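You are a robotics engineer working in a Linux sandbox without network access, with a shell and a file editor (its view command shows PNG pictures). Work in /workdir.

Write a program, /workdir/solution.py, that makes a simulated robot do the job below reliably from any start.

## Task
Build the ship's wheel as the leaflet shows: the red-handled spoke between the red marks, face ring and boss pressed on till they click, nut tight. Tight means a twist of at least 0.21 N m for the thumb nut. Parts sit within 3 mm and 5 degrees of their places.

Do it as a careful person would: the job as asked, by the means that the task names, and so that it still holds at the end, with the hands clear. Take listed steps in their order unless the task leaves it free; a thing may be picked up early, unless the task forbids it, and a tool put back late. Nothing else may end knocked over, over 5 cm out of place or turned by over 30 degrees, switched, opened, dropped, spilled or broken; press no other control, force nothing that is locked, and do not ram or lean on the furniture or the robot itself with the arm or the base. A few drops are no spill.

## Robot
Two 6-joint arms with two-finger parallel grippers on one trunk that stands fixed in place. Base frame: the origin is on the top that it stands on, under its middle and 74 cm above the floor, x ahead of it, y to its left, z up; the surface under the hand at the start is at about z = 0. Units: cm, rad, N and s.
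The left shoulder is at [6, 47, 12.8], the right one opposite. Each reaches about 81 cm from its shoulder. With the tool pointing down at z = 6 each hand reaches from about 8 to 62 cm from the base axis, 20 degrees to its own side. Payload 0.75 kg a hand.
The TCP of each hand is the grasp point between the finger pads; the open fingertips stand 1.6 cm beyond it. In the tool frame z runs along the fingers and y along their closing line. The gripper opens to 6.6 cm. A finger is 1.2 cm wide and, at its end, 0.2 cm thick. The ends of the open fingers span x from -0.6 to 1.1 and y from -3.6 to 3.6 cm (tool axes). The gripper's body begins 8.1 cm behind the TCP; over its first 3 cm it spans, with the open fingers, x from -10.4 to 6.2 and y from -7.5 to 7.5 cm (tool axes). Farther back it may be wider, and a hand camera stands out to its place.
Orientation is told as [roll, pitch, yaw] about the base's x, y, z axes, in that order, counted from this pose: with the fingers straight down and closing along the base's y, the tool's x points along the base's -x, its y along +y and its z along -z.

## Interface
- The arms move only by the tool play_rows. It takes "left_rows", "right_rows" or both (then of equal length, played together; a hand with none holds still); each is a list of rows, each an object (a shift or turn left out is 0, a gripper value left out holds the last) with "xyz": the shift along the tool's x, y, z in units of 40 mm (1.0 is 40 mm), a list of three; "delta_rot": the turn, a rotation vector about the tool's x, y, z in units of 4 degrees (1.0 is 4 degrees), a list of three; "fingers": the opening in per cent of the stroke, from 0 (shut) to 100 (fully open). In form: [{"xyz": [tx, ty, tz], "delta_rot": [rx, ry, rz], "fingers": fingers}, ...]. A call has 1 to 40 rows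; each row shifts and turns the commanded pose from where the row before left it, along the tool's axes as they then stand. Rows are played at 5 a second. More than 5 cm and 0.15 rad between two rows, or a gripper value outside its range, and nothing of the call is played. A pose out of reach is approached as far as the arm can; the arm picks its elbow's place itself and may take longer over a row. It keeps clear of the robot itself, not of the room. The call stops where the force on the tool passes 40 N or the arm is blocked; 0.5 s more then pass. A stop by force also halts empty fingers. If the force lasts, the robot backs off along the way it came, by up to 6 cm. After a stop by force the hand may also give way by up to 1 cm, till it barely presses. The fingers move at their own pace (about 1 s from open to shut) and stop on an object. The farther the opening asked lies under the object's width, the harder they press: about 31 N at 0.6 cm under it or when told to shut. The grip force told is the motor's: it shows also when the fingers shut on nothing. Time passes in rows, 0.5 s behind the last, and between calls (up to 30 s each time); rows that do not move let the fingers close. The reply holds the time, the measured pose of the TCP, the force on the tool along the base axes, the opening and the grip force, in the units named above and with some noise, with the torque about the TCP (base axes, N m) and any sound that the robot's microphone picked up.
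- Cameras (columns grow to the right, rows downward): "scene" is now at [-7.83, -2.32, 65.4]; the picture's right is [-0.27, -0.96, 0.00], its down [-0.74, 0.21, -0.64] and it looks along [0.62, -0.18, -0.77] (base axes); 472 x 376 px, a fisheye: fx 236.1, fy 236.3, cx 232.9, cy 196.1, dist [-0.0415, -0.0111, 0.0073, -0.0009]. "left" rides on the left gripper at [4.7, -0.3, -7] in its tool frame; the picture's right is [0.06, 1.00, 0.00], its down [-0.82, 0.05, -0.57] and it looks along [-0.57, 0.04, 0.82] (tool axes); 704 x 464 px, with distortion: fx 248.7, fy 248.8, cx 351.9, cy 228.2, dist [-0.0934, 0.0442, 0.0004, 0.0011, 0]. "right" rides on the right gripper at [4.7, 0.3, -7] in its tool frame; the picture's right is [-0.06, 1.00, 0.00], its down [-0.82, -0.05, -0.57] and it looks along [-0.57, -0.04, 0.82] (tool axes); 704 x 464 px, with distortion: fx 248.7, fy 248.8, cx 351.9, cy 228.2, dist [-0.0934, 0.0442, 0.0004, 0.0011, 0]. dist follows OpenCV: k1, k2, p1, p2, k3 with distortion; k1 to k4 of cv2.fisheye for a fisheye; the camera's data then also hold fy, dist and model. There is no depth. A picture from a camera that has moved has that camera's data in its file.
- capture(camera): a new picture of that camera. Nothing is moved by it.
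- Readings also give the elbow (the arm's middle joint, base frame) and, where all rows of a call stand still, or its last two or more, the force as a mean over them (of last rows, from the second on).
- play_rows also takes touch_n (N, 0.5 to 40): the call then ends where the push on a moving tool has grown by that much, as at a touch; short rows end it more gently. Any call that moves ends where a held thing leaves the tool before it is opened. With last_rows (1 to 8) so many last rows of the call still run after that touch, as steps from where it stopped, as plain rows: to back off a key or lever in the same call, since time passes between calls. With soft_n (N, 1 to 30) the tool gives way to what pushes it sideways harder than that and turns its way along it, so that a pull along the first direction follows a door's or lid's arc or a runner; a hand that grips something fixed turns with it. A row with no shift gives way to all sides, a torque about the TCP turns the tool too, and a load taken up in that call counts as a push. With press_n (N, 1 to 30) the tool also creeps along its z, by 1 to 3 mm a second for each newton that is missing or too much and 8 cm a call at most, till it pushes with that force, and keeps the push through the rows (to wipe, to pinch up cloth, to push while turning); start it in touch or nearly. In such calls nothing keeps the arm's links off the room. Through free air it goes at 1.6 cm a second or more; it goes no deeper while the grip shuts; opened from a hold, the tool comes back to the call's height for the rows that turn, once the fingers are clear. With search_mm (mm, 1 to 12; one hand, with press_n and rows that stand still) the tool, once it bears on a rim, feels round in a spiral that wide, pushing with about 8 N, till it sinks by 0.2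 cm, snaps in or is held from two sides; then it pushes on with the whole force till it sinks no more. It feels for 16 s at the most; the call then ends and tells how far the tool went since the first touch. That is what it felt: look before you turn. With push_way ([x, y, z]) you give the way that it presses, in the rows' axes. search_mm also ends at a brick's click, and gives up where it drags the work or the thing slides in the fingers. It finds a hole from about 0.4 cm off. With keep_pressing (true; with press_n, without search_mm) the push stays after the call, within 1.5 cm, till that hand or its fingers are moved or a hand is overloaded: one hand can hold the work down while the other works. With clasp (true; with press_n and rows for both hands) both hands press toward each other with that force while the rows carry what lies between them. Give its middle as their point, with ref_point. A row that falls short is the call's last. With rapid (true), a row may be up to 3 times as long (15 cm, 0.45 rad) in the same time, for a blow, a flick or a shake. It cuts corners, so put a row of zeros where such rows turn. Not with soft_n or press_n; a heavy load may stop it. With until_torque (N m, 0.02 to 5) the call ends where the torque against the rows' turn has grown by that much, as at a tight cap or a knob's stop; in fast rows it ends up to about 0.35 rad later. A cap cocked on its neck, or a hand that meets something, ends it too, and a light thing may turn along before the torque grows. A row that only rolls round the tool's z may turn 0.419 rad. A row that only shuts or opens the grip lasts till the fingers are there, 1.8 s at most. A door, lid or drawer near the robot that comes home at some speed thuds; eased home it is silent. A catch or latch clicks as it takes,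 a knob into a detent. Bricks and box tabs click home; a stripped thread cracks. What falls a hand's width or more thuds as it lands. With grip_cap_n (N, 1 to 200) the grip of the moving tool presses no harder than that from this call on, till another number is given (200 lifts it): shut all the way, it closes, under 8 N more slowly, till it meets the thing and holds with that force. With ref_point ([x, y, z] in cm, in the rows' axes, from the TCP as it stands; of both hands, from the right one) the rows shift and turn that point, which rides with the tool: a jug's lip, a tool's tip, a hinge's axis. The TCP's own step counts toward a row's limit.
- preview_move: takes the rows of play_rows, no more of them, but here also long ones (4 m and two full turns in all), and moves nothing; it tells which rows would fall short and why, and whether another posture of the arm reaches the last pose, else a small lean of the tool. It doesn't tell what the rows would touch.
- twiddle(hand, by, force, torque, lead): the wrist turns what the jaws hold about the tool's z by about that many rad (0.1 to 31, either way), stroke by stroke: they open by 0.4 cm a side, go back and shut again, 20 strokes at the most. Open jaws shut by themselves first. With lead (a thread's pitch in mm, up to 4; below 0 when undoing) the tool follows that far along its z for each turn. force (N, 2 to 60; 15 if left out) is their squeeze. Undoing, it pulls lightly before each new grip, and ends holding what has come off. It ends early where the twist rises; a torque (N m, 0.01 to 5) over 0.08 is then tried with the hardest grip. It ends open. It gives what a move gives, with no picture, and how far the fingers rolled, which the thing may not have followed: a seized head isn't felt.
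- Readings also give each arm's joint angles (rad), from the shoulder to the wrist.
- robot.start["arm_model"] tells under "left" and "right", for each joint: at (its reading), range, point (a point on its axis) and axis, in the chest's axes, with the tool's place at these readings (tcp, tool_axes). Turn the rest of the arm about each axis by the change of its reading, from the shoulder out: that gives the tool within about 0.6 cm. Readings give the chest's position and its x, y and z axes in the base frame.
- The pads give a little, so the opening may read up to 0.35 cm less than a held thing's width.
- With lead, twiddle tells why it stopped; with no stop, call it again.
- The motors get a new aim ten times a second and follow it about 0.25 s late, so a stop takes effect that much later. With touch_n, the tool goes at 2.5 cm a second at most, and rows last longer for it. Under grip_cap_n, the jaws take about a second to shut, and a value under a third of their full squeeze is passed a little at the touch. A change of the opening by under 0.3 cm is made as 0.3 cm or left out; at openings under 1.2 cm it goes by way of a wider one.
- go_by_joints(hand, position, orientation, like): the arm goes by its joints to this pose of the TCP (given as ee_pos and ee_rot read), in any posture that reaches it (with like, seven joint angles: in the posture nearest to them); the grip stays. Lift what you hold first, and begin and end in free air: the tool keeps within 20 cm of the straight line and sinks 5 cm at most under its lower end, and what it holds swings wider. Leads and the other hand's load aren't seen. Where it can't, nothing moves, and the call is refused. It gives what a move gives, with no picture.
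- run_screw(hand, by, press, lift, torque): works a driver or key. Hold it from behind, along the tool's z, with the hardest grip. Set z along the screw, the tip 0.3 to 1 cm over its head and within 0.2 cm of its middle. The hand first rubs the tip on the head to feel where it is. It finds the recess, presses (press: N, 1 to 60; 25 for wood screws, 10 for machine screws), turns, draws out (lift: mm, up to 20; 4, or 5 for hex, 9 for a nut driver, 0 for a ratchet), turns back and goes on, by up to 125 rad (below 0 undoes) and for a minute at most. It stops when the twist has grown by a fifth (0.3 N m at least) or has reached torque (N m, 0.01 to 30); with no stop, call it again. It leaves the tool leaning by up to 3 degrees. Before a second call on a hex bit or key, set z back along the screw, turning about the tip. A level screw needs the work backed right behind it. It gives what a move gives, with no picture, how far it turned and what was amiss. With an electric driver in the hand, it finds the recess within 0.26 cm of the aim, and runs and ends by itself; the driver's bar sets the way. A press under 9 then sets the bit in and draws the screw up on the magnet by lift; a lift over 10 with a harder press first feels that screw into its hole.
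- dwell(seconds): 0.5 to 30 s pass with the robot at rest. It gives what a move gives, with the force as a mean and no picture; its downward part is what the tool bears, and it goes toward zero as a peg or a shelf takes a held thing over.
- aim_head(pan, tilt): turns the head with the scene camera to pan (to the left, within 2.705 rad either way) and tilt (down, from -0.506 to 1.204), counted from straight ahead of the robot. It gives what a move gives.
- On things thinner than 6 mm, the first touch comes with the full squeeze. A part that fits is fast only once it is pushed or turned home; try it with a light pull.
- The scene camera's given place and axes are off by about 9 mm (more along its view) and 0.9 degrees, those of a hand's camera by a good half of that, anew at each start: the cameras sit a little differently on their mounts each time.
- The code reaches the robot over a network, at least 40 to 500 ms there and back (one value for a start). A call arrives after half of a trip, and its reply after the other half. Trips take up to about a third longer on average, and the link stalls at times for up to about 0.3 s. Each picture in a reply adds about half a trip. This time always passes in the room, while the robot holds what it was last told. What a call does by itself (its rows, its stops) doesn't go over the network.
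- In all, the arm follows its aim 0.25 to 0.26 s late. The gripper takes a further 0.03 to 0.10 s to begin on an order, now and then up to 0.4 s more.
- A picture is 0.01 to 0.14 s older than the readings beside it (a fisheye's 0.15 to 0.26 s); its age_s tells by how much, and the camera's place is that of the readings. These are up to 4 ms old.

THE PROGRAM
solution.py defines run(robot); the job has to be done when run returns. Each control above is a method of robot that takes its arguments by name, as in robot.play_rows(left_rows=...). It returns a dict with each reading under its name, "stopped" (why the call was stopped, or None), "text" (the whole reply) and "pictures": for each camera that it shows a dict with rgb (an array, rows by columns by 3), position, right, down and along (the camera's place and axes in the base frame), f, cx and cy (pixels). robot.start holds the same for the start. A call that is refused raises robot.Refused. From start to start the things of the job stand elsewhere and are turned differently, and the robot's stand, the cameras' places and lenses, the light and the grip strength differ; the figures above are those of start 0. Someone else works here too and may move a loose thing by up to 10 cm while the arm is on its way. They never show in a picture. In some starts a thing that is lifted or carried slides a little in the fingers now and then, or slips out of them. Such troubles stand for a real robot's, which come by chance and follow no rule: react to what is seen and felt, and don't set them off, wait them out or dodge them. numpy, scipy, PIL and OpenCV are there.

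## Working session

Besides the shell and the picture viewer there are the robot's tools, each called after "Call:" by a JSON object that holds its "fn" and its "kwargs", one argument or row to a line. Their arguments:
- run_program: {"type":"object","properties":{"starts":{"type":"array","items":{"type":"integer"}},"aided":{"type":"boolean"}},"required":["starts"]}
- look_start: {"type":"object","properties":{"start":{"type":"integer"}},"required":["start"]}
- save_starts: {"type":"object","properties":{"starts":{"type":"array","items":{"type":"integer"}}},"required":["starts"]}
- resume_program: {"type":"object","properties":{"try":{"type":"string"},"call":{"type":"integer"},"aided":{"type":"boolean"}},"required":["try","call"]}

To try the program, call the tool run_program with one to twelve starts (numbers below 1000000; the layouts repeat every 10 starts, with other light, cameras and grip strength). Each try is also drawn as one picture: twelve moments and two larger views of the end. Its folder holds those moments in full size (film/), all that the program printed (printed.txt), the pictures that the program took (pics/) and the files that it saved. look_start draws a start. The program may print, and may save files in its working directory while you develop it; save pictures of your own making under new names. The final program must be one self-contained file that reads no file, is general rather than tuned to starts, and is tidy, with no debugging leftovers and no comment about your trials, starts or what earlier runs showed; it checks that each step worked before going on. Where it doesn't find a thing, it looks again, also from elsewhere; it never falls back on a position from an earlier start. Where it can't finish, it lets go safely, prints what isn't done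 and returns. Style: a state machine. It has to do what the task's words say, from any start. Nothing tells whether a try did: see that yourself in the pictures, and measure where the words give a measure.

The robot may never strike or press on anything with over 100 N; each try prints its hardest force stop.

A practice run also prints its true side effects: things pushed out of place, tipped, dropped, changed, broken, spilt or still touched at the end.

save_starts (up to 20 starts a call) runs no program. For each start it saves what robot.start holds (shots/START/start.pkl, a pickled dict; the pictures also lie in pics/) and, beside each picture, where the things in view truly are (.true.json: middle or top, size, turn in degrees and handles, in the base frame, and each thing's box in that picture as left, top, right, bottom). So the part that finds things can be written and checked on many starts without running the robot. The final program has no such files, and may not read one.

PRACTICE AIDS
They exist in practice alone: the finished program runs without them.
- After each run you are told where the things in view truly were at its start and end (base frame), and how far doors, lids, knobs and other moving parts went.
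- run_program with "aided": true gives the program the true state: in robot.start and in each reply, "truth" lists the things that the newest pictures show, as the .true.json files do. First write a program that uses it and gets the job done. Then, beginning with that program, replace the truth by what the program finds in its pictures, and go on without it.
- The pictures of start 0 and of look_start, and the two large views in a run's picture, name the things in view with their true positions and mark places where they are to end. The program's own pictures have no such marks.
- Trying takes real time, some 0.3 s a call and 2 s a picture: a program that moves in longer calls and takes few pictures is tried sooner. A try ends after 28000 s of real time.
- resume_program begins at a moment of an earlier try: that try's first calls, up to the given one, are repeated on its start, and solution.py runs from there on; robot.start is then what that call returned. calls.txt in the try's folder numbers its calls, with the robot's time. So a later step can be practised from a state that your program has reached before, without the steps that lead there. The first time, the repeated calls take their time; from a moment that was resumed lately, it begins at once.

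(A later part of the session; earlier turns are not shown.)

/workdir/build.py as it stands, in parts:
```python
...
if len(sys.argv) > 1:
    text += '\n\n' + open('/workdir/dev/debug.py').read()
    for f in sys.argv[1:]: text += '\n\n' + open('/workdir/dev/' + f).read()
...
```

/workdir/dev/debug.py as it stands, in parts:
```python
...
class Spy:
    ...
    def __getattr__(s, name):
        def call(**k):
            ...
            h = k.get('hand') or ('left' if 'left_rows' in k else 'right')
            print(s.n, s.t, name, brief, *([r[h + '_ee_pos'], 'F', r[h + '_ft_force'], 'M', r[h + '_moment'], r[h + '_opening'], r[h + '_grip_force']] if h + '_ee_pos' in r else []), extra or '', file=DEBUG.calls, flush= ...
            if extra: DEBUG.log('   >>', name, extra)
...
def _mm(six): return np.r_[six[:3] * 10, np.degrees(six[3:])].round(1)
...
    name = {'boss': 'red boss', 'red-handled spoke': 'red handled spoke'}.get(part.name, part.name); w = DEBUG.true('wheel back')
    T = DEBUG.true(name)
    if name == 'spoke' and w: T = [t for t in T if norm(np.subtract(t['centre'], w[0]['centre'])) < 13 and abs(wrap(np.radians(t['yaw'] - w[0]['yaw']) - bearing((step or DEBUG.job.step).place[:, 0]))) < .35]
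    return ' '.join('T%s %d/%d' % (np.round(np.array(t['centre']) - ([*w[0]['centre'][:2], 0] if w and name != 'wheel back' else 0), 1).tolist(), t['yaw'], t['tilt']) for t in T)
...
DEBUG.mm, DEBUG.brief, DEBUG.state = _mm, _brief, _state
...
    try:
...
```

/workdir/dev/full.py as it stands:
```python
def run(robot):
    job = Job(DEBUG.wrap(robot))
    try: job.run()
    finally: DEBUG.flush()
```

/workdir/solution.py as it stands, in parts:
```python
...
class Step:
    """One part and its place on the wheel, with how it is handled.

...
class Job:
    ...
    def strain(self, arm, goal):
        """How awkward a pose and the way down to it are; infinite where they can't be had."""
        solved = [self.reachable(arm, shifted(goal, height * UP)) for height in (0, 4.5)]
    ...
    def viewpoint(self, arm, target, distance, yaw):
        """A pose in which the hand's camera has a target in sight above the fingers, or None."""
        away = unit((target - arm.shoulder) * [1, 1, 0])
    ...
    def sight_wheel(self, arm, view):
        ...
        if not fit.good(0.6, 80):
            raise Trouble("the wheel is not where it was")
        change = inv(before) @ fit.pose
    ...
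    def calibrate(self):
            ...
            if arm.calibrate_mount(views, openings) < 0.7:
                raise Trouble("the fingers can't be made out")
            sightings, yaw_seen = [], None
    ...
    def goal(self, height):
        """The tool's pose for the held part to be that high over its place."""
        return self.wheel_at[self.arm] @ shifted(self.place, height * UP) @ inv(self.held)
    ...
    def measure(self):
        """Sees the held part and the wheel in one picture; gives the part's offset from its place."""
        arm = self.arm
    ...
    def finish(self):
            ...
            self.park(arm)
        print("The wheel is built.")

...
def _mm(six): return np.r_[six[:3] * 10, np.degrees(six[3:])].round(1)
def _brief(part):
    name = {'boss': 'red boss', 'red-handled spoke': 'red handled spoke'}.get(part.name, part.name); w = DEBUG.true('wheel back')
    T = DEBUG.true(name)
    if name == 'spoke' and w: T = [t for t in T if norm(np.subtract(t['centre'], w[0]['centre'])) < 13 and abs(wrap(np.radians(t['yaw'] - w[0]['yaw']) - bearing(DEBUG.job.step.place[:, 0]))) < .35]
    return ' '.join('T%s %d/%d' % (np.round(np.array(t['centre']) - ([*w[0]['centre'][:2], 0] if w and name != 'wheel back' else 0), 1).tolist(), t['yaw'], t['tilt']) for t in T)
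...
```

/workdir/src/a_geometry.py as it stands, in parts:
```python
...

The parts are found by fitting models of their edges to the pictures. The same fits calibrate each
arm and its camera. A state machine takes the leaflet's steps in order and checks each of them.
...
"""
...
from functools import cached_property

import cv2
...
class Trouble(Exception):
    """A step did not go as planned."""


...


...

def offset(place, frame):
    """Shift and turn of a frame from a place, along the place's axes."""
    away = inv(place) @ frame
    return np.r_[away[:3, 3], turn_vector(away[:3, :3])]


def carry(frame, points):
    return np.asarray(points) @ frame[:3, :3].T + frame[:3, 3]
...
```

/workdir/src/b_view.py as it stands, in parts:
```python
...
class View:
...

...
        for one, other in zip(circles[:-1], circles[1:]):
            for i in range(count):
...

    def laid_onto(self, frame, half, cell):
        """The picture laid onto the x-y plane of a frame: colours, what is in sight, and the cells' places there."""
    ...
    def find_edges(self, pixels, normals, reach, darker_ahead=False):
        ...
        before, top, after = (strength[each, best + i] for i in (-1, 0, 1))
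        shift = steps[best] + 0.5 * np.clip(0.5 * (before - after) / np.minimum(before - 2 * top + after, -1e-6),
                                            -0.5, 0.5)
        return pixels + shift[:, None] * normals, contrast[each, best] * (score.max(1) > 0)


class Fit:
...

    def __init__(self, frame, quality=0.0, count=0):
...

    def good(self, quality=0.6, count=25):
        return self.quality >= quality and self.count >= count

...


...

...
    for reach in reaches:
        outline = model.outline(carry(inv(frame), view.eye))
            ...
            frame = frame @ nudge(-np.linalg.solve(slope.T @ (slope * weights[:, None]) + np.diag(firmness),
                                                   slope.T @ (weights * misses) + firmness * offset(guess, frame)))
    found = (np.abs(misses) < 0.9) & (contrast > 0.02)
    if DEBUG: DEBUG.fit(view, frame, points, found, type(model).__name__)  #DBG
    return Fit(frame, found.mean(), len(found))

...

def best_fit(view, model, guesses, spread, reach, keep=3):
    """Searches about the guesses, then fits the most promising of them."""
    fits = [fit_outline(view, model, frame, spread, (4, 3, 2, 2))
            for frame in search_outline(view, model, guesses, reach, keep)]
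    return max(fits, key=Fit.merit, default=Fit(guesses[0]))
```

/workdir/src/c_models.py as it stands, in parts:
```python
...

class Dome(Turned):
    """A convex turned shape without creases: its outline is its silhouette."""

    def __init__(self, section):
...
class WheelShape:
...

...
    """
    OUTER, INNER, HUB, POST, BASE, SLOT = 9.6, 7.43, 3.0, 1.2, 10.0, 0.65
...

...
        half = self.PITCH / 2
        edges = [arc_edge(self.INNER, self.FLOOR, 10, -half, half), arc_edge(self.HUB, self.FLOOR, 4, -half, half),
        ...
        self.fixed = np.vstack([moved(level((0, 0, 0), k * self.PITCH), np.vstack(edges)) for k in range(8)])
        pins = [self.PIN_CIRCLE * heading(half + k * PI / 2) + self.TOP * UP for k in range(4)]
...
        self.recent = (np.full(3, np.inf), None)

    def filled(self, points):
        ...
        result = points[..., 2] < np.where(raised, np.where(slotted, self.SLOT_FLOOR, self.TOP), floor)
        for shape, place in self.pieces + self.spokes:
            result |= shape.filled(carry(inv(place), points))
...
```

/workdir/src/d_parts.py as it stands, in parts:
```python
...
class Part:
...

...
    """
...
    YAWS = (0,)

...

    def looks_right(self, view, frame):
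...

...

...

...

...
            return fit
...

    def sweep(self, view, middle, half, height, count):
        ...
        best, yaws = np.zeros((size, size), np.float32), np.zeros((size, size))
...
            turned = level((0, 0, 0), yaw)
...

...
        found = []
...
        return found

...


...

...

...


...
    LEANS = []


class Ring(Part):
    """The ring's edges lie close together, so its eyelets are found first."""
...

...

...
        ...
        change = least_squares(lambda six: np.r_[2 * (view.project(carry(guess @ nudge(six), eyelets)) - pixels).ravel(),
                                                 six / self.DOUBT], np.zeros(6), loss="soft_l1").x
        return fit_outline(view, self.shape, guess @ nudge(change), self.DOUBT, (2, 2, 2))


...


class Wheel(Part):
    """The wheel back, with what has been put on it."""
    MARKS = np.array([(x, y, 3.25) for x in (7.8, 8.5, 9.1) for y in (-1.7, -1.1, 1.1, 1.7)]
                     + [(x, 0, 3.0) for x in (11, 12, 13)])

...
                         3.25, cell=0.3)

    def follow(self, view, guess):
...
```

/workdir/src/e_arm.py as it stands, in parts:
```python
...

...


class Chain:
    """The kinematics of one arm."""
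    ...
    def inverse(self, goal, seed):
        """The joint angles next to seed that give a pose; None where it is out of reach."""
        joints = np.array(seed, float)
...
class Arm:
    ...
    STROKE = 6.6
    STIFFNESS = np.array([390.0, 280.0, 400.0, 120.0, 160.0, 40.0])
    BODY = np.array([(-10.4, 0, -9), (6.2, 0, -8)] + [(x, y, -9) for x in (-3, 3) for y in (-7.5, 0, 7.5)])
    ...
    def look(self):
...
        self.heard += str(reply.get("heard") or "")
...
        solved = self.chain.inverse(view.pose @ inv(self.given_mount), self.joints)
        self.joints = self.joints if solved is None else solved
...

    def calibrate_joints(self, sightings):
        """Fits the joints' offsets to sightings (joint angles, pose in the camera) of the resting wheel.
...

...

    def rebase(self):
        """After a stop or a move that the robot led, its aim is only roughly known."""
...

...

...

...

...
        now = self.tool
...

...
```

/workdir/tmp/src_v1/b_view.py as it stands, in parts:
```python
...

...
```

```bash
cd /workdir; cp -r src tmp/src_v1; python3 - <<'E'
def sub(p, *pairs):
    s=open(p).read()
    for a,b in pairs:
        assert s.count(a)==1,(p,a,s.count(a))
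        s=s.replace(a,b)
    open(p,'w').write(s)
sub('src/a_geometry.py',
('from functools import cached_property\n','from copy import copy\nfrom dataclasses import dataclass\nfrom functools import cached_property\n'),
('''    """A step did not go as planned."""
''','''    """A step did not go as planned."""


class WheelLost(Trouble):
    """The wheel is not where it was."""
'''),
('''def carry(frame, points):''','''def offset(place, frame):
    """Shift and turn of a frame from a place, along the place's axes."""
    away = inv(place) @ frame
    return np.r_[away[:3, 3], turn_vector(away[:3, :3])]


def carry(frame, points):'''))
sub('src/b_view.py',
('''    def laid_onto(''','''    def without(self, shape, frame):
        """The view with a turned shape masked, so that its edges are not taken for those of another."""
        masked, count = copy(self), 48 if shape.radius > 5 else 16
        masked.hidden = self.hidden.copy()
        circles = [self.project(carry(frame @ shape.lathe, circle(r, z, count))) for r, z in shape.section]
        for one, other in zip(circles[:-1], circles[1:]):
            for i in range(count):
                masked.hide(np.array([one[i - 1], one[i], other[i], other[i - 1]]), 2)
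        return masked

    def laid_onto('''),
('''        return self.quality >= quality and self.count >= count
''','''        return self.quality >= quality and self.count >= count

    def merit(self):
        return self.quality * np.sqrt(self.count)
'''),
('''def fit_outline(view, model, guess, spread, reaches=(7, 5, 3, 2, 2), expected=None):
    """Moves a model onto the picture's edges. spread is the doubt of the expected pose, along its own axes."""
    frame, expected = guess, guess if expected is None else expected
    firmness = 1 / np.asarray(spread, float) ** 2
''','''def fit_outline(view, model, guess, spread, reaches=(7, 5, 3, 2, 2)):
    """Moves a model onto the picture's edges. spread is the doubt of the guess, along its own axes."""
    frame, firmness = guess, 1 / np.asarray(spread, float) ** 2
'''),
('''            away = inv(expected) @ frame
            away = np.r_[away[:3, 3], turn_vector(away[:3, :3])]
''',''),
('firmness * away))','firmness * offset(guess, frame)))'),
('''        offset = steps[best]''','''        shift = steps[best]'''),
('''1e-6),
                                             -0.5, 0.5)
        return pixels + offset[:, None]''','''1e-6),
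                                            -0.5, 0.5)
        return pixels + shift[:, None]'''),
('count=0, found=None):','count=0):'),
('self.pose, self.quality, self.count, self.found = frame, quality, count, found','self.pose, self.quality, self.count = frame, quality, count'),
('len(found), points[found])','len(found))'),
('keep=2):\n    """Searches','keep=3):\n    """Searches'),
('key=lambda fit: fit.quality * np.sqrt(fit.count), default','key=Fit.merit, default'))
s=open('src/c_models.py').read()
a=s.index('\n    def hide_in('); b=s.index('\n\nclass Dome')
open('src/c_models.py','w').write(s[:a]+s[b:])
sub('src/c_models.py',
('''        self.pieces = [(self.PIN, pose(pin)) for pin in self.pins] + [(self.STUD, pose((0, 0, 3.3)))]
        self.covers = []
        self.recent = (np.full(3, np.inf), None)

    def add(self, shape, place, centred):
        """Takes a part in; the edges of one that centres itself count as the wheel's."""
        (self.pieces if centred else self.covers).append((shape, place))
        self.recent = (np.full(3, np.inf), None)
''','''        self.pieces = [(self.PIN, pose(pin)) for pin in pins] + [(self.STUD, pose((0, 0, 3.3)))]
        self.pieces += [(shape, place) for shape, place in parts if shape is not SPOKE_SHAPE]
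        self.spokes = [(shape, place) for shape, place in parts if shape is SPOKE_SHAPE]
        self.recent = (np.full(3, np.inf), None)
'''),
('        self.pins = [','        pins = ['),
('    def __init__(self):\n        half','    def __init__(self, parts=()):\n        half'),
('self.pieces + self.covers','self.pieces + self.spokes'),
('''"""The wheel back and the parts that are on it; x runs along the slot between the red marks."""''',
'''"""The wheel back and the parts (shape, place) that are on it; x runs along the slot between the red marks.

    The edges of the parts that centre themselves count as the wheel's. The spokes have play, so they only hide edges.
    """'''))
s=open('src/d_parts.py').read()
for name in ('is_not_wood','is_not_blue'):
    a=s.index('def '+name); b=s.index('def ',a+4); s=s[:a]+s[b:]
open('src/d_parts.py','w').write(s)
sub('src/d_parts.py',
('''    """A kind of thing: its shape, the heights at which it may rest, and the colours it shows at given points."""

    def __init__(self, name, shape, heights, probes, face, period=None, cell=0.15):
        self.name, self.shape, self.heights, self.probes = name, shape, heights, probes
        self.face, self.period, self.cell = face, period, cell
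''','''    """A kind of thing: its shape, and the colours that it shows at given points (probes).

    It is looked for at the given heights, by the edges at the height of its face, on a grid of that cell.
    least is the share of its outline that has to be found.
    """
    DOUBT = (1, 1, 1, 0.05, 0.05, 0.001)
    LEANS = [nudge(np.r_[0, 0, 0, 0.25 * heading(k * PI / 3)]) for k in range(6)]
    YAWS = (0,)

    def __init__(self, name, shape, probes, face, heights=(0.6, 4), cell=0.15, least=0.55):
        self.name, self.shape, self.probes = name, shape, probes
        self.face, self.heights, self.cell, self.least = face, heights, cell, least
'''),
('''    def fit(self, view, guesses, spread, reach):
        return best_fit(view, self.shape, guesses, spread, reach)
''','''    def confirms(self, view, fit):
        return fit.good(self.least) and -0.6 < fit.pose[2, 3] < 9 and self.looks_right(view, fit.pose)

    def fit(self, view, guesses, reach):
        return best_fit(view, self.shape, guesses, self.DOUBT, reach)

    def locate(self, view, guess, reach):
        """Fits the part about a guess whose distance and tilt are in doubt."""
        def about(frames):
            return self.fit(view, [shifted(frame, stretch * (frame[:3, 3] - view.eye))
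                                   for frame in frames for stretch in (0, -0.05, 0.05, -0.1, 0.1)], reach)

        fit = about([guess])
        if fit.good(0.75) or not fit.good(0.25) or not self.LEANS:
            return fit
        return max(fit, about([levelled(guess) @ lean for lean in self.LEANS]), key=Fit.merit)
'''),
('for yaw in np.arange(0, self.period or 0.01, 0.07):','for yaw in self.YAWS:'),
('''    def find_all(self, view, middle, half, count=4):
        """Fits of the parts of this kind that lie about the middle, the best first."""
        fits = []
        for height in self.heights:
            for guess in self.sweep(view, middle, half, height, count):
                if self.looks_right(view, guess):
                    fit = self.fit(view, [guess], (1, 1, 0.7, 0.03, 0.03, 0.1 if self.period else 0.001), 4)
                    if fit.good(0.55) and self.looks_right(view, fit.pose):
                        fits.append(fit)
        return sorted(fits, key=lambda fit: -fit.quality * np.sqrt(fit.count))


class Ring(Part):
    """The ring's edges lie close together, so its eyelets are found first."""

    def fit(self, view, guesses, spread, reach):
        guess, cell = guesses[0], 0.06
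''','''    def find_all(self, view, middle, half):
        """Fits of the parts of this kind that lie about the middle."""
        fits = [self.locate(view, guess, 6) for height in self.heights
                for guess in self.sweep(view, middle, half, height, 5) if self.looks_right(view, guess)]
        found = []
        for fit in sorted(fits, key=Fit.merit, reverse=True):
            if self.confirms(view, fit) and not any(self.overlap(fit.pose, other.pose) for other in found):
                found.append(fit)
        return found

    def overlap(self, one, other):
        return norm((one - other)[:2, 3]) < self.shape.radius


class Spoke(Part):
    DOUBT = (1, 1, 1, 0.001, 0.05, 0.1)
    LEANS = [level((shift, 0, 0), yaw) @ nudge((0, 0, 0, 0, slope, 0))
             for shift, yaw in ((0, 0), (5.2, PI)) for slope in (0, 0.2, -0.2, 0.4, -0.4)]
    YAWS = np.arange(0, 2 * PI, 0.07)

    def __init__(self, name, handle_colour):
        shank, handle = (line_edge((start, 0, 0.3), (end, 0, 0.3), 6)[:, :3] for start, end in ((-4, 4.6), (5, 9)))
        super().__init__(name, SPOKE_SHAPE, [(shank, is_plain_wood), (handle, handle_colour)], 0, (3, 1))

    def overlap(self, one, other):
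        middle = carry(inv(one) @ other, (2.6, 0, 0))
        return abs(middle[0] - 2.6) < 8 and abs(middle[1]) < 0.9 and abs(one[:3, 0] @ other[:3, 0]) > 0.97


class Boss(Part):
    DOUBT = (1, 1, 1, 0.01, 0.01, 0.001)
    LEANS = []


class Ring(Part):
    """The ring's edges lie close together, so its eyelets are found first."""
    DOUBT = (1, 1, 1, 0.1, 0.1, 0.2)

    def locate(self, view, guess, reach):
        return self.fit(view, [guess], reach)

    def fit(self, view, guesses, reach):
        guess, cell = guesses[0], 0.06
'''),
('six / np.r_[spread[:5], 0.2]]','six / self.DOUBT]'),
('guess @ nudge(change), np.r_[spread[:5], 0.2], (2','guess @ nudge(change), self.DOUBT, (2'))
s=open('src/d_parts.py').read()
a=s.index('def along_spoke'); b=s.index('class Wheel(Part)')
s=s[:a]+'''SPOKE = Spoke("spoke", is_plain_wood)
RED_SPOKE = Spoke("red-handled spoke", is_red)
RING = Ring("face ring", RING_SHAPE, [(circle(8.5, 1.2), is_wood)], 1.1, (1.2, 3.6), cell=0.25)
PLATE = Part("hub plate", PLATE_SHAPE, [(circle(1.6, 1, 12), is_brass)], 0.95)
NUT = Part("thumb nut", NUT_SHAPE, [(circle(0.95, 1, 12), is_grey)], 1, cell=0.1)
BOSS = Boss("boss", BOSS_SHAPE, [(circle(0.7, 1.55, 12), is_red)], 0.9, cell=0.12, least=0.75)


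'''+s[b:]
open('src/d_parts.py','w').write(s)
sub('src/d_parts.py',
('''    MARKS = np.array([(x, y, 3.25) for x in (7.8, 8.5, 9.1) for y in (-1.7, -1.1, 1.1, 1.7)] + [(x, 0, 3.0) for x in (11, 12, 13)])

    def __init__(self):
        super().__init__("wheel back", WheelShape(), (0,), [(circle(8.5, 3.25), is_wood), (circle(5.2, 2.3), is_blue)],
                         3.25, cell=0.3)
''','''    MARKS = np.array([(x, y, 3.25) for x in (7.8, 8.5, 9.1) for y in (-1.7, -1.1, 1.1, 1.7)]
                     + [(x, 0, 3.0) for x in (11, 12, 13)])

    def __init__(self, parts=()):
        super().__init__("wheel back", WheelShape(parts), [(circle(8.5, 3.25), is_wood), (circle(5.2, 2.3), is_blue)],
                         3.25, cell=0.3)
'''))
sub('src/e_arm.py',
('[290.0, 210.0, 300.0, 90.0, 120.0, 30.0]','[390.0, 280.0, 400.0, 120.0, 160.0, 40.0]'),
('''        view = View(self.robot.capture(camera=self.side)["pictures"][self.side])
''','''        reply = self.robot.capture(camera=self.side)
        self.heard += str(reply.get("heard") or "")
        view = View(reply["pictures"][self.side])
'''),
('''    def rebase(self):''','''    def rows_to_roll(self, angle, step):
        """Rows that only roll the wrist, by about that step each."""
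        count = int(abs(angle) / step) + 1
        self.aim, self.lesson = self.aim @ pose(rotation=turn_z(angle)), None
        return [{"delta_rot": [0, 0, np.degrees(angle) / count / 4]}] * count

    def rebase(self):'''),
('''    def set_opening(self, opening, **options):
        play({self: [{"fingers": 100 * opening / self.STROKE}] * 2}, **options)

    def travel(self, goal, height=11.0):
        """Goes to a pose by way of the given height."""
        now = self.tool
        if now[2, 3] < height - 1 and self.solve(lifted(now, height)) is not None:
            self.move(lifted(now, height), step=1.5)
        self.restore_aim()
''','''    def set_opening(self, opening):
        play({self: [{"fingers": 100 * opening / self.STROKE}] * 2})

    def push(self, force):
        play({self: self.rows_to_push(force, 4) + STILL})

    def ease(self):
        """Takes the push and the twist off what the tool touches."""
        play({self: self.rows_to_push(0, 2)})

    def rise(self, height):
        """Goes straight up to that height, or as far as the arm reaches."""
        now = self.tool
        for reached in np.arange(height, now[2, 3] + 1, -1.5):
            if self.solve(lifted(now, reached)) is not None:
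                self.move(lifted(now, reached), step=1.2)
                return

    def travel(self, goal, height=11.0):
        """Goes to a pose by way of the given height."""
        self.rise(height)
        self.restore_aim()
'''),
('''    """Plays rows, given by arm."""''','''    """Plays rows, given by arm. Tells whether the torque that was asked for ended them; any other stop is trouble."""'''),
('''        if stopped:
            raise Trouble(f"a move was stopped: {stopped}")
''','''        if stopped and "until_torque" in options and "torque" in stopped:
            return True
        if stopped:
            raise Trouble(f"a move was stopped: {stopped}")
    return False
'''),
('            if DEBUG: DEBUG.spring(arm, stopped)  #DBG\n',''),
('''class Chain:''','''STILL = [{}] * 3


class Chain:'''))
E
cat > src/f_job.py <<'E'


# ---------------------------------------------------------------- the job

@dataclass(eq=False)
class Step:
    """One part and its place on the wheel, with how it is handled."""
    part: Part
    place: np.ndarray
    turns: np.ndarray       # turns about its z that leave the place the same
    grasps: list            # (pose of the tool on the part, cost)
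    width: float            # the opening at which it is held
    gape: float             # the opening around it
    hover: float            # the height over its place at which it is lined up
    rest: float             # the height over its place at which it rests before it is fastened
    play: tuple             # how far it shifts and turns in the fingers as a rule, along its own axes
    side: int               # the side on which it is looked for first
    setbacks: int = 0


def grasp_at(point, yaw, pitch=0.0):
    """The tool's pose with the low end of its fingertips on either side of a point."""
    axes = tool_axes(yaw, pitch)
    return pose(point - axes @ (max(0, -1.3 * pitch), 0, 1.6), axes)


def leaflet_steps():
    clock = np.arange(12) * PI / 6
    spoke_grasps = [(grasp_at(-0.65 * UP, yaw, pitch), abs(pitch) + 0.05 * yaw)
                    for yaw in (0, PI) for pitch in (0, 0.15, -0.15, 0.3, -0.3, 0.45, -0.45)]
    ring_grasps = [(grasp_at(eyelet * [1, 1, 0] + 0.05 * UP, bearing(eyelet) + side), 0)
                   for eyelet in EYELETS for side in (PI / 2, -PI / 2)]
    round_grasps = [(grasp_at(0.17 * UP, yaw, pitch), 2 * abs(pitch))
                    for yaw in clock for pitch in (0, 0.2, -0.2, 0.4, -0.4)]
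    spoke_play, round_play = (0.3, 0.1, 0.05, 0.001, 0.05, 0.02), (0.15, 0.15, 0.1, 0.03, 0.03, 0.001)
    spokes = [Step(SPOKE if k else RED_SPOKE, level(5.31 * heading(k * PI / 4) + 2.63 * UP, k * PI / 4), clock[:1],
                   spoke_grasps, 1.25, 3.2, 1.6, 0, spoke_play, 1) for k in range(8)]
    return spokes + [
        Step(RING, level(3.25 * UP, PI / 8), clock[::3], ring_grasps, 2.0, 4.4, 1.4, 0.25, Ring.DOUBT, -1),
        Step(PLATE, pose(3.28 * UP), clock, round_grasps, 5.35, 6.6, 3.3, 0, round_play, -1),
        Step(NUT, pose(4.27 * UP), clock, round_grasps, 2.8, 4.8, 2.35, 0.75, round_play, -1),
        Step(BOSS, pose(5.38 * UP), clock, round_grasps, 2.45, 4.4, 1.25, 0.2, round_play, -1)]


def reachable(arm, goal):
    """The joint readings for a pose that the arm reaches with its hand clear of the trunk and the table, or None."""
    body = carry(goal, Arm.BODY)
    clear = norm(body[:, :2], axis=1).min() > 7 and norm((body - arm.shoulder)[:, :2], axis=1).min() > 8
    return arm.solve(goal) if clear and body[:, 2].min() > 6.5 else None


def strain(arm, goal):
    """How awkward a pose and the way down to it are; infinite where they can't be had."""
    low, high = reachable(arm, goal), reachable(arm, shifted(goal, 4.5 * UP))
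    if low is None or high is None:
        return np.inf
    body = carry(goal, Arm.BODY)
    cramped = max(0, 13.5 - norm((body - arm.shoulder)[:, :2], axis=1).min())
    far_out = max(0, body[:, 0].max() - 46) + max(0, np.abs(body[:, 1]).max() - 57)
    return 2 * max(0, 0.85 - high[2]) + 0.03 * abs(low[5]) + 0.3 * cramped + 0.05 * far_out


def viewpoint(arm, target, distance, yaw):
    """A pose in which the hand's camera has a target in sight above the fingers, or None."""
    away = unit((target - arm.shoulder) * [1, 1, 0])
    for lean in (0, 0.15, -0.15, 0.3, -0.3, 0.45, 0.6):
        axes = turn(np.cross(away, UP) * lean) @ tool_axes(yaw, 0.25)
        goal = pose(target - axes @ (distance * np.array([-0.33, 0, 0.94]) + arm.mount[:3, 3]), axes)
        body = carry(goal, Arm.BODY)
        if (reachable(arm, goal) is not None and body[:, 0].max() < 54
                and norm((body - arm.shoulder)[:, :2], axis=1).min() > 12):
            return goal
    return None


def park(arm):
    if arm.tool[1, 3] * arm.sign < 28 or arm.tool[2, 3] < 16:
        arm.travel(pose((26, 33 * arm.sign, 20), tool_axes(0)), 16)


class Job:
    """The state machine. Each state is a method that returns the next one; trouble in any of them leads to recover."""
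    PATIENCE = 12
    LOOKOUTS = np.array([(x, y, 2.0) for x in (31, 40, 20) for y in (36, -36, 12, -12)])
    TIGHT, WRIST_FRICTION, SWING = 0.21, 0.08, 2.2

    def __init__(self, robot):
        self.robot = robot
        self.arms = Arm(robot, "right"), Arm(robot, "left")
        self.arm, self.uncalibrated = self.arms[0], list(self.arms)
        self.steps, self.done = leaflet_steps(), []
        self.wheel_at, self.trouble = {}, None
        self.take_up_step()

    def take_up_step(self):
        self.wheel = Wheel([(step.part.shape, step.place) for step in self.done])
        self.hint = self.lying = self.grasp = self.picked_at = self.held = self.place = None
        self.tried, self.fumbled, self.twist = [], False, 0
        for arm in self.arms:
            arm.heard = ""

    @property
    def step(self):
        return self.steps[0]

    @property
    def part(self):
        return self.step.part

    @property
    def other(self):
        return self.arms[self.arm is self.arms[0]]

    @property
    def fast(self):
        """Whether the part has clicked home or has been tightened, where the leaflet asks for that."""
        if self.part in (RING, BOSS):
            return any(sound in arm.heard for arm in self.arms for sound in ("snap", "click"))
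        return self.part is not NUT or self.twist > self.TIGHT

    @property
    def holding(self):
        return self.held is not None and 0.55 * self.step.width < self.arm.opening < self.step.width + 0.5

    def run(self):
        state = self.find_wheel
        while state:
            if DEBUG: DEBUG.state(self, state)  #DBG
            try:
                state = state()
            except (Trouble, self.robot.Refused) as trouble:
                print(f"Setback with the {self.part.name}: {trouble}.")
                if DEBUG: DEBUG.trouble(self, trouble)  #DBG
                self.trouble = trouble
                self.step.setbacks += 1
                state = self.recover if self.step.setbacks < self.PATIENCE else self.give_up

    def use(self, arm):
        self.arm = arm
        park(self.other)

    # The wheel

    def find_wheel(self):
        picture = self.robot.start["pictures"]["scene"]
        if self.trouble:
            for arm in self.arms:
                park(arm)
            self.robot.aim_head(pan=(0, 0.35, -0.35)[self.step.setbacks % 3], tilt=0.95)
            picture = self.robot.capture(camera="scene")["pictures"]["scene"]
        middle = self.wheel.sweep(View(picture), (28, 0), 30, 0, 1)[0]
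        if self.wheel_at:
            shift = (middle - self.wheel_at[self.arm])[:3, 3] * [1, 1, 0]
            self.wheel_at = {arm: shifted(at, shift) for arm, at in self.wheel_at.items()}
        else:
            self.wheel_at = dict.fromkeys(self.arms, middle)
        return self.calibrate if self.uncalibrated else self.survey

    def calibrate(self):
        """Calibrates one arm: its camera by its fingers, then its joints by the wheel as seen from several sides."""
        arm = self.uncalibrated[0]
        self.use(arm)
        park(arm)
        views, openings = [], []
        for opening in (2.5, Arm.STROKE):
            arm.set_opening(opening)
            views.insert(0, arm.look())
            openings.insert(0, arm.opening)
        if arm.calibrate_mount(views, openings) < 0.6:
            arm.travel(pose((30, (10 + 3 * self.step.setbacks) * arm.sign, 20), tool_axes(0)), 16)
            raise Trouble("the fingers can't be made out")
        sightings, yaw_seen, worst = [], None, 0
        for yaw, distance in ((0, 26), (-1.5, 20), (-2.4, 16), (0.1, 14), (1.2, 18)):
            middle = self.wheel_at[arm][:3, 3]
            goal = viewpoint(arm, middle + 3 * UP, distance, yaw * arm.sign)
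            if goal is not None:
                arm.travel(goal, 14)
                view = arm.look()
                fit = self.wheel.find(view, middle, yaw_seen)
                if fit.good():
                    sightings.append((view.joints, inv(view.pose) @ fit.pose))
                    worst = arm.calibrate_joints(sightings)
                    self.wheel_at[arm] = arm.tool @ arm.mount @ sightings[-1][1]
                    yaw_seen = bearing(self.wheel_at[arm][:, 0])
                if DEBUG: DEBUG.log("sighting", arm.side, fit.quality, worst, self.wheel_at[arm][:3, 3])  #DBG
        if len(sightings) < 3 or worst > 0.4:
            arm.offsets, arm.mount = np.zeros(6), arm.finger_mount
            raise WheelLost("the sightings of the wheel don't agree")
        self.uncalibrated.pop(0)
        return self.calibrate if self.uncalibrated else self.find_part

    def sight_wheel(self, arm, view):
        """Brings the wheel's pose up to date from a view. Each arm keeps it in the frame of its own calibration."""
        before = self.wheel_at[arm]
        fit = self.wheel.follow(view, before)
        if not fit.good(0.6, 80):
            fit = max(fit, self.wheel.find(view, before[:3, 3], bearing(before[:, 0])), key=Fit.merit)
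        if DEBUG: DEBUG.log("wheel", fit.quality, fit.count, DEBUG.mm(offset(before, fit.pose)), DEBUG.brief(self.wheel))  #DBG
        if not fit.good(0.5, 80) or tilt(fit.pose) > 0.1:
            raise WheelLost("the wheel is not where it was")
        change = inv(before) @ fit.pose
        self.wheel_at = {one: at @ level(change[:3, 3] * [1, 1, 0], bearing(change[:, 0]))
                         for one, at in self.wheel_at.items()}
        self.wheel_at[arm] = fit.pose

    def seen_in_place(self, step, arm, view):
        """Whether a view shows a part in its place or, as long as it isn't fastened, resting just over it."""
        place = self.wheel_at[arm] @ step.place
        rest = step.rest if step is self.step and not self.fast else 0
        fit = step.part.fit(view, [shifted(place, share * rest * UP) for share in (1, 0.5, 0)], 4)
        miss = offset(place, fit.pose)
        if DEBUG: DEBUG.log("in place?", step.part.name, fit.quality, fit.count, DEBUG.mm(miss), DEBUG.brief(step.part, step))  #DBG
        return (step.part.confirms(view, fit) and norm(miss[:2]) < 0.22 and -0.2 < miss[2] < rest + 0.2
                and norm(miss[3:]) < (0.03 if step.part is RING else 0.06))

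    def survey(self):
        """Looks the wheel over. Spokes that have left their slots are taken up again."""
        arm = self.arm
        self.use(arm)
        arm.set_opening(Arm.STROKE)
        unseen, placed = list(self.done) if len(self.done) <= 8 and not (self.part is RING and self.fast) else [], False
        for yaw, distance in ((0, 22), (-1.6, 20), (1.2, 20), (-2.6, 20)):
            goal = viewpoint(arm, self.wheel_at[arm][:3, 3] + 3 * UP, distance, yaw * arm.sign)
            if goal is not None:
                arm.travel(goal, 14)
                view = arm.look()
                self.sight_wheel(arm, view)
                unseen = [step for step in unseen if not self.seen_in_place(step, arm, view)]
                placed = placed or (self.tried and self.seen_in_place(self.step, arm, view))
                if not unseen and (placed or yaw or not self.tried):
                    break
        if unseen:
            self.done = [step for step in self.done if step not in unseen]
            self.steps = unseen + self.steps
            self.take_up_step()
            self.hint = (self.wheel_at[arm] @ self.step.place)[:3, 3]
            self.tried.append((self.hint, None))
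            raise Trouble("it has left its slot")
        return self.fasten if placed else self.find_part

    # Taking a part

    def find_part(self):
        start = np.array([31, 36 * self.step.side, 2]) if self.hint is None else self.hint
        lookouts = sorted(self.LOOKOUTS, key=lambda target: norm(target - start))
        for target in lookouts if self.hint is None else [self.hint + (3, 0, 0)] + lookouts:
            arm = self.arms[int(target[1] + 8 * self.step.side > 0)]
            goal = viewpoint(arm, target, 28, 0)
            if goal is None:
                continue
            self.use(arm)
            arm.set_opening(Arm.STROKE)
            arm.travel(goal)
            fits = [fit for fit in self.part.find_all(arm.look(), target, 20) if self.to_be_had(fit.pose)]
            if DEBUG: DEBUG.log("found", [(round(float(f.quality), 2), f.pose[:3, 3].round(1).tolist()) for f in fits[:6]])  #DBG
            if fits:
                self.note_lying(min(fits, key=lambda fit: 0.03 * norm(fit.pose[:3, 3] - start) - fit.quality
                                    + 0.3 * self.tries_at(fit.pose)).pose)
                return self.plan_grasp
        raise Trouble("it can't be found")

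    def tries_at(self, frame):
        return sum(norm((spot - frame[:3, 3])[:2]) < 1 for spot, grasp in self.tried if grasp is not None)

    def to_be_had(self, frame):
        """Whether a part that was seen lies on the table and is none of those in the wheel."""
        built_in = any(self.part.overlap(self.wheel_at[self.arm] @ step.place, frame)
                       for step in self.done if step.part.shape is self.part.shape)
        return frame[0, 3] < 52 and abs(frame[1, 3]) < 62 and not built_in

    def note_lying(self, frame):
        self.lying = frame if tilt(frame) > 0.06 else levelled(frame)
        self.hint = frame[:3, 3]

    def best_place(self, arm, grasp, start, known):
        """The cost and the turn of the place to which a grasp brings the part best; known keeps strains for reuse."""
        options = []
        for angle in self.step.turns:
            place = self.step.place @ level((0, 0, 0), angle)
            there = self.wheel_at[arm] @ place @ grasp
            key = (there.round(2) + 0.0).tobytes()
            if key not in known:
                known[key] = strain(arm, there) - 0.1 * (self.part is RING) * there[1, 3] * arm.sign
            options.append((known[key] + 0.03 * abs(wrap(bearing(there[:, 0]) - bearing(start[:, 0]))), place))
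        return min(options, key=lambda option: option[0])

    def plan_grasp(self):
        """Chooses the arm and the grasp that serve both for taking and for placing; one that has failed costs more."""
        for arm in (self.arm, self.other):
            lying, known = self.wheel_at[arm] @ inv(self.wheel_at[self.arm]) @ self.lying, {}
            costs = []
            for grasp, cost in self.step.grasps:
                start = lying @ grasp
                cost += strain(arm, start) + 4 * abs(start[2, 1])
                cost += sum(norm((spot - lying[:3, 3])[:2]) < 2 and norm(axes - start[:3, :3]) < 0.8
                            for spot, axes in self.tried if axes is not None)
                costs.append(cost + self.best_place(arm, grasp, start, known)[0] if np.isfinite(cost) else cost)
            if np.isfinite(min(costs)):
                self.use(arm)
                self.lying, self.grasp = lying, self.step.grasps[np.argmin(costs)][0]
                self.tried.append((lying[:3, 3], (lying @ self.grasp)[:3, :3]))
                if DEBUG: DEBUG.log("grasp", arm.side, min(costs), (lying @ self.grasp)[:3, 2], tilt(lying))  #DBG
                return self.approach
        self.tried.append((self.lying[:3, 3], np.eye(3)))
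        raise Trouble("it is out of reach")

    def sight_lying(self, view):
        if self.part is RING and norm(view.eye - self.lying[:3, 3]) < 19:
            fit = fit_outline(view, RING_SHAPE, self.lying, (0.2, 0.2, 0.1, 0.002, 0.002, 0.005), (3, 2, 2))
        else:
            fit = self.part.locate(view, self.lying, 24)
        if DEBUG: DEBUG.log("lying", fit.quality, fit.count, fit.pose[:3, 3], DEBUG.mm(offset(self.lying, fit.pose)))  #DBG
        if not self.part.confirms(view, fit) or abs(offset(self.lying, fit.pose)[5]) > 0.5:
            raise Trouble("it is not where it was")
        self.note_lying(fit.pose)

    def approach(self):
        arm = self.arm
        if self.part is RING:
            goal = viewpoint(arm, self.lying[:3, 3], 21, bearing(-(self.lying @ self.grasp)[:, 0]))
            if goal is not None:
                arm.travel(goal)
                self.sight_lying(arm.look())
        arm.travel(shifted(self.lying @ self.grasp, 4 * UP))
        arm.set_opening(self.step.gape)
        for _ in range(4):
            self.sight_lying(arm.look())
            over = shifted(self.lying @ self.grasp, 4 * UP)
            miss = difference(over, arm.tool)
            if norm(miss[:3]) < 0.3 and norm(miss[3:]) < 0.03:
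                break
            arm.move(over)
        return self.grip

    def grip(self):
        arm, goal = self.arm, self.lying @ self.grasp
        arm.move(shifted(goal, 1.5 * UP), step=1)
        arm.settle(shifted(goal, 1.5 * UP), 0.15)
        arm.move(goal, step=0.5)
        arm.settle(goal)
        if difference(arm.tool, goal)[2] > 0.35:
            raise Trouble("something is in the way of the fingers")
        arm.set_opening(0)
        self.picked_at, self.held, self.fumbled = arm.tool, inv(arm.tool) @ self.lying, False
        self.held[1, 3] = inv(self.grasp)[1, 3]
        if DEBUG: DEBUG.log("gripped", arm.opening, DEBUG.mm(offset(inv(self.grasp), self.held)))  #DBG
        self.feel_held()
        arm.move(shifted(arm.tool, 3 * UP), step=1)
        self.feel_held()
        return self.carry

    def feel_held(self):
        if not self.holding:
            raise Trouble("it is not in the fingers")

    # Putting it on the wheel

    def goal(self, height):
        """The tool's pose for the held part to be that high over its place."""
        return self.wheel_at[self.arm] @ shifted(self.place, height * UP) @ inv(self.held)

    def watch_from_the_side(self, arm):
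        axes = turn([-0.5 * arm.sign, 0, 0]) @ tool_axes(0, 0.25)
        eye = self.wheel_at[arm][:3, 3] + 4 * UP - 24 * axes @ [-0.3, 0, 0.95]
        arm.set_opening(Arm.STROKE)
        arm.travel(pose(eye - axes @ arm.mount[:3, 3], axes), 16)

    def carry(self):
        arm = self.arm
        if self.part is RING and not self.fumbled:
            self.watch_from_the_side(self.other)
            self.sight_wheel(self.other, self.other.look())
        self.place = self.best_place(arm, inv(self.held), arm.tool, {})[1]
        arm.travel(self.goal(max(self.step.hover + 1, 4)))
        return self.line_up

    def sight_held(self, view):
        """Fits the part in the fingers; where it doesn't look as before, it is searched for as if it had slid."""
        tool, shape = self.arm.tool, self.part.shape
        fit = fit_outline(view, shape, tool @ self.held, self.step.play)
        if not fit.good(0.85):
            slid = [tool @ pose((0, 0, 1 + drop), turn([0, angle, 0])) @ pose((0, 0, -1)) @ self.held
                    for drop in (0, -0.4, 0.4) for angle in np.arange(-4, 5) * 0.1]
            other = self.part.fit(view, slid, 30)
            if DEBUG: DEBUG.log("  slid?", fit.quality, other.quality, DEBUG.mm(offset(fit.pose, other.pose)))  #DBG
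            if other.merit() > 1.1 * fit.merit():
                return other
        return fit

    def measure(self):
        """Sees the held part and the wheel in one picture; gives the part's offset from its place."""
        arm = self.arm
        self.feel_held()
        view = arm.look()
        if self.part is RING:
            eye = self.other
            view = eye.look()
            fit = RING.fit(view, [self.wheel_at[eye] @ inv(self.wheel_at[arm]) @ arm.tool @ self.held], 0)
        else:
            eye = arm
            fit = self.sight_held(view)
        if DEBUG: DEBUG.log("held", fit.quality, fit.count, DEBUG.mm(offset(inv(self.grasp), inv(arm.tool) @ self.wheel_at[arm] @ inv(self.wheel_at[eye]) @ fit.pose)))  #DBG
        if not fit.good(0.5):
            raise Trouble("it can't be made out in the fingers")
        self.sight_wheel(eye, view.without(self.part.shape, fit.pose))
        on_wheel = inv(self.wheel_at[eye]) @ fit.pose
        self.held = inv(arm.tool) @ self.wheel_at[arm] @ on_wheel
        miss = offset(self.place, on_wheel)
        if self.part not in (RING, SPOKE, RED_SPOKE):
            self.place, miss[5] = self.place @ level((0, 0, 0), miss[5]), 0
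        if DEBUG: DEBUG.log("  off", DEBUG.mm(miss), DEBUG.brief(self.part, self.step))  #DBG
        return miss

    def line_up(self):
        arm, hover = self.arm, self.step.hover
        miss = self.measure()
        if norm(miss[:2]) > 1:
            arm.move(self.goal(miss[2]))
        for round_ in range(10):
            arm.move(self.goal(hover), step=1)
            miss, slack = self.measure(), 1 + 0.15 * round_
            if (norm(miss[:2]) < 0.07 * slack and abs(miss[2] - hover) < 0.25 * slack
                    and norm([*miss[3:5], 2 * miss[5]]) < 0.02 * slack):
                return self.lower
        raise Trouble("it can't be lined up")

    def lower(self):
        arm, rest = self.arm, self.step.rest
        for height in (self.step.hover - 1.2, rest)[self.part is not PLATE:]:
            arm.move(self.goal(height - 0.2), step=0.35, free=False)
            miss = self.measure()
            if miss[2] > height + 0.2:
                arm.push(4)
                miss = self.measure()
            if miss[2] > height + 0.3 or norm(miss[:2]) > 0.3:
                raise Trouble("it has caught on something")
        return self.press_boss if self.part is BOSS else self.release

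    def release(self):
        arm = self.arm
        self.held = None
        arm.ease()
        arm.set_opening(min(self.step.width + 1.5, Arm.STROKE))
        arm.move(shifted(arm.tool, 4 * UP), step=1)
        return self.check

    def check(self):
        eye = self.other if self.part is RING else self.arm
        view = eye.look()
        self.hint = (self.wheel_at[eye] @ self.step.place)[:3, 3]
        self.sight_wheel(eye, view.without(self.part.shape, self.wheel_at[eye] @ self.step.place))
        if not self.seen_in_place(self.step, eye, view):
            raise Trouble("it isn't seen in its place")
        return self.fasten

    # Fastening it

    def fasten(self):
        if not self.fast:
            return {RING: self.press_ring, NUT: self.screw_nut, BOSS: self.find_part}[self.part]
        if len(self.steps) == 1:
            return self.finish
        self.done.append(self.steps.pop(0))
        self.take_up_step()
        return self.survey if self.part is RING else self.find_part

    def press_ring(self):
        """Both hands press on the ring, opposite each other, so that it goes down level."""
        across = heading(PI / 2 + (0, 0.35, -0.35)[self.step.setbacks % 3])
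        for arm in (self.arm, self.other):
            outward = arm.sign * across
            spot = self.wheel_at[arm][:3, 3] + 8.5 * outward + 4.7 * UP
            goal = pose(spot, turn(0.2 * np.cross(UP, outward))) @ grasp_at(0 * UP, bearing(across) - PI / 2)
            arm.set_opening(0)
            arm.travel(shifted(goal, UP))
            arm.settle(shifted(goal, UP))
            arm.move(shifted(goal, -0.1 * UP), step=0.5, free=False)
        for force in (10, 16, 22, 28):
            clicked = self.fast
            play({arm: arm.rows_to_push(force, 5) + STILL for arm in self.arms})
            if DEBUG: DEBUG.log("press", force, self.fast, [(arm.tool[:3, 3], arm.reply[arm.side + "_ft_force"]) for arm in self.arms])  #DBG
            if clicked:
                break
        play({arm: arm.rows_to_push(0, 5) for arm in self.arms})
        for arm in self.arms:
            arm.rise(10.5)
        if not self.fast:
            raise Trouble("it doesn't click")
        self.watch_from_the_side(self.other)
        return self.check

    def press_boss(self):
        for force in (6, 12, 18, 24):
            clicked = self.fast
            self.arm.push(force)
            if DEBUG: DEBUG.log("press", force, self.fast, self.arm.tool[:3, 3], self.arm.reply[self.arm.side + "_ft_force"])  #DBG
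            if clicked:
                break
        if not self.fast:
            raise Trouble("it doesn't click")
        return self.release

    def around_nut(self, height):
        """The upright tool around the nut at that height over its seat, with the wrist wound back for a stroke."""
        nut = carry(self.wheel_at[self.arm] @ self.step.place, height * UP)
        return grasp_at(nut + 0.27 * UP, bearing(nut - self.arm.shoulder) + self.SWING)

    def sight_nut(self, height):
        """The height over its seat of the nut on the stud."""
        arm = self.arm
        view = arm.look()
        self.sight_wheel(arm, view.without(NUT_SHAPE, self.wheel_at[arm] @ shifted(self.step.place, height * UP)))
        seat = self.wheel_at[arm] @ self.step.place
        fit = max((fit_outline(view, NUT_SHAPE, shifted(seat, start * UP), (0.03, 0.03, 1, 0.005, 0.005, 0.001))
                   for start in (height, 0.1, 0.7)), key=Fit.merit)
        if DEBUG: DEBUG.log("nut", fit.quality, DEBUG.mm(offset(seat, fit.pose)), DEBUG.brief(NUT))  #DBG
        if not fit.good(0.5):
            raise Trouble("it isn't seen on the stud")
        return offset(seat, fit.pose)[2]

    def screw_nut(self):
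        """Runs the nut down stroke by stroke with the nearer arm, and tightens it."""
        self.use(min(self.arms, key=lambda arm: norm(self.wheel_at[arm][:3, 3] - arm.shoulder) - 3 * (arm is self.arm)))
        arm, heights, twists = self.arm, [self.step.rest], []
        arm.set_opening(self.step.gape)
        arm.travel(shifted(self.around_nut(heights[-1]), 2 * UP))
        while len(twists) < 3 and self.twist < self.TIGHT + 0.07:
            heights.append(self.sight_nut(heights[-1]))
            if len(heights) > 22 or (len(heights) > 6 and heights[-1] > max(0.1, heights[-6] - 0.12)):
                raise Trouble("it doesn't run down the thread")
            goal = self.around_nut(heights[-1])
            arm.move(goal, step=0.7)
            arm.settle(goal, 0.1)
            arm.set_opening(0)
            if abs(arm.opening - self.step.width) > 0.35:
                raise Trouble("it is not in the fingers")
            start = arm.joints[5]
            play({arm: arm.rows_to_push(4, 3)})
            stroke = arm.rows_to_roll(2 * self.SWING, 0.3 if heights[-1] > 0.25 else 0.14)
            if play({arm: stroke}, until_torque=0.12) and heights[-1] < 0.25:
                twists.append(self.tighten())
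                self.twist = max(twists)
            arm.ease()
            arm.set_opening(self.step.gape)
            if len(twists) < 3 and self.twist < self.TIGHT + 0.07:
                play({arm: arm.rows_to_roll(-abs(arm.joints[5] - start), 0.35) + STILL})
        arm.move(shifted(arm.tool, 4 * UP), step=1)
        if not self.fast:
            raise Trouble("it doesn't get tight")
        return self.check

    def tighten(self):
        """Creeps on with the nut, pressing the wheel onto the table so that it stays; gives the greatest twist."""
        arm, twist = self.arm, 0
        height = arm.tool[2, 3]
        arm.push(10)
        for _ in range(13):
            play({arm: arm.rows_to_roll(0.04, 0.03) + STILL})
            if DEBUG: DEBUG.log("creep", arm.tool[2, 3] - height, arm.opening, arm.reply[arm.side + "_ft_force"], arm.reply[arm.side + "_moment"])  #DBG
            if arm.tool[2, 3] < height - 0.3:
                break
            twist = max(twist, arm.reply[arm.side + "_moment"][2] - self.WRIST_FRICTION)
            if twist > self.TIGHT + 0.07:
                break
        return twist

    # After trouble, and the end

    def put_back(self):
        """Sets the held part down where it was taken from."""
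        arm = self.arm
        if self.part is RING:
            park(self.other)
        goal = self.lying @ inv(self.held)
        goal = goal if arm.solve(goal) is not None else self.picked_at
        arm.travel(shifted(goal, 2 * UP))
        arm.settle(shifted(goal, 2 * UP))
        arm.move(goal, step=0.5, free=False)
        self.hint = self.lying[:3, 3]

    def free_hands(self):
        """Lets go where the hands are and lifts them."""
        self.held = None
        for arm in (self.arm, self.other):
            arm.ease()
            if arm is self.arm and arm.opening < self.step.gape - 0.3:
                arm.set_opening(self.step.gape)
            arm.rise(11.5)

    def recover(self):
        """A part that is still held gets a second go and is then put back. Else the hands let go and look anew."""
        self.arm.ease()
        if self.holding and not (self.part is BOSS and self.fast):
            second_go = not self.fumbled and not isinstance(self.trouble, WheelLost)
            self.fumbled = True
            if second_go:
                return self.carry
            if self.step.setbacks % 4:
                self.put_back()
        elif self.held is not None:
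            self.hint = (self.arm.tool @ self.held)[:3, 3] * [1, 1, 0] + 2 * UP
        self.free_hands()
        return self.find_wheel if self.uncalibrated or isinstance(self.trouble, WheelLost) else self.survey

    def withdraw(self):
        for arm in (self.arm, self.other):
            try:
                park(arm)
            except (Trouble, self.robot.Refused) as trouble:
                print(f"The {arm.side} hand stays where it is: {trouble}.")

    def give_up(self):
        for action in (self.put_back, self.free_hands)[not self.holding or self.fast and self.part is BOSS:]:
            try:
                action()
            except (Trouble, self.robot.Refused) as trouble:
                print(f"While letting go: {trouble}.")
        self.withdraw()
        print("Not done: " + ", ".join(step.part.name for step in self.steps) + ".")

    def finish(self):
        self.withdraw()
        print(f"The wheel is built.")


def run(robot):
    Job(robot).run()
E
python3 - <<'E'
p='/workdir/dev/debug.py'; s=open(p).read()
s=s.replace("def _brief(part):","def _brief(part, step=None):").replace("bearing(DEBUG.job.step.place[:, 0])","bearing((step or DEBUG.job.step).place[:, 0])")
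s+='''def _trouble(job, trouble):
    DEBUG.log('!! TROUBLE', trouble)
    try:
        r = job.robot.r.capture(camera='scene'); DEBUG.robot.n += 1
        cv2.imwrite('v/%03d_scene.jpg' % DEBUG.k, r['pictures']['scene']['rgb'][..., ::-1], [1, 95])
        name = {'boss': 'red boss', 'red-handled spoke': 'red handled spoke'}.get(job.part.name, job.part.name)
        DEBUG.log('   truth', [(t['centre'], t['yaw'], t['tilt']) for t in r.get('truth') or [] if t['name'] in (name, 'wheel back')])
    except Exception as e: DEBUG.log('   no scene', e)
DEBUG.trouble = _trouble
'''
open(p,'w').write(s)
open('/workdir/dev/full.py','w').write('''def run(robot):
    job = Job(DEBUG.wrap(robot))
    try: job.run()
    finally: DEBUG.flush()
''')
E
export OMP_NUM_THREADS=1 OPENBLAS_NUM_THREADS=1
cat > tmp/t1.py <<'E'
exec(open('/workdir/dev/lib.py').read())
for run,n,parts,mid in (('011_1',15,(RING,PLATE,NUT,BOSS),(31,-36,2)),('011_13',15,(RING,PLATE,NUT,BOSS),(31,-36,2)),('013_19',32,(RING,PLATE,NUT,BOSS),(31,-36,2)),('008_10',15,(SPOKE,RED_SPOKE,BOSS,NUT,PLATE),(31,36,2))):
    v=load(run,n)
    for part in parts:
        t=time.time(); fits=part.find_all(v,mid,20)
        print(run,part.name,[(round(float(f.quality),2),f.count,f.pose[:3,3].round(1).tolist(),round(float(tilt(f.pose)),2)) for f in fits],round(time.time()-t,2))
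v=load('013_19',33); f=PLATE.locate(v,level((28.8,-32,-.3)),24); print(f.quality,f.pose[:3,3],tilt(f.pose))
E
python3 tmp/t1.py
```

```text
011_1 face ring [(0.86, 455, [32.6, -29.3, 1.6], 0.0)] 0.72
011_1 hub plate [(0.81, 304, [32.5, -29.4, 1.4], 0.02)] 1.8
011_1 thumb nut [] 1.81
011_1 boss [(1.0, 64, [29.3, -45.5, 0.4], 0.0)] 0.47
011_13 face ring [(0.76, 433, [31.2, -27.9, 1.5], 0.01)] 0.86
011_13 hub plate [(0.68, 306, [20.6, -49.5, 0.8], 0.03)] 3.14
011_13 thumb nut [] 1.39
011_13 boss [(1.0, 64, [26.7, -46.4, 0.1], 0.0)] 0.52
013_19 face ring [] 0.17
013_19 hub plate [(0.65, 299, [28.8, -31.9, -0.4], 0.2)] 2.31
013_19 thumb nut [(0.87, 92, [33.8, -47.5, 1.0], 0.03)] 1.66
013_19 boss [(1.0, 64, [24.7, -48.1, 0.4], 0.0)] 0.48
008_10 spoke [] 1.19
008_10 red-handled spoke [] 0.81
008_10 boss [] 0.26
008_10 thumb nut [] 0.36
008_10 hub plate [] 0.24
0.7789115646258503 [ 28.87 -32.13   0.92] 0.020697242298447036
```

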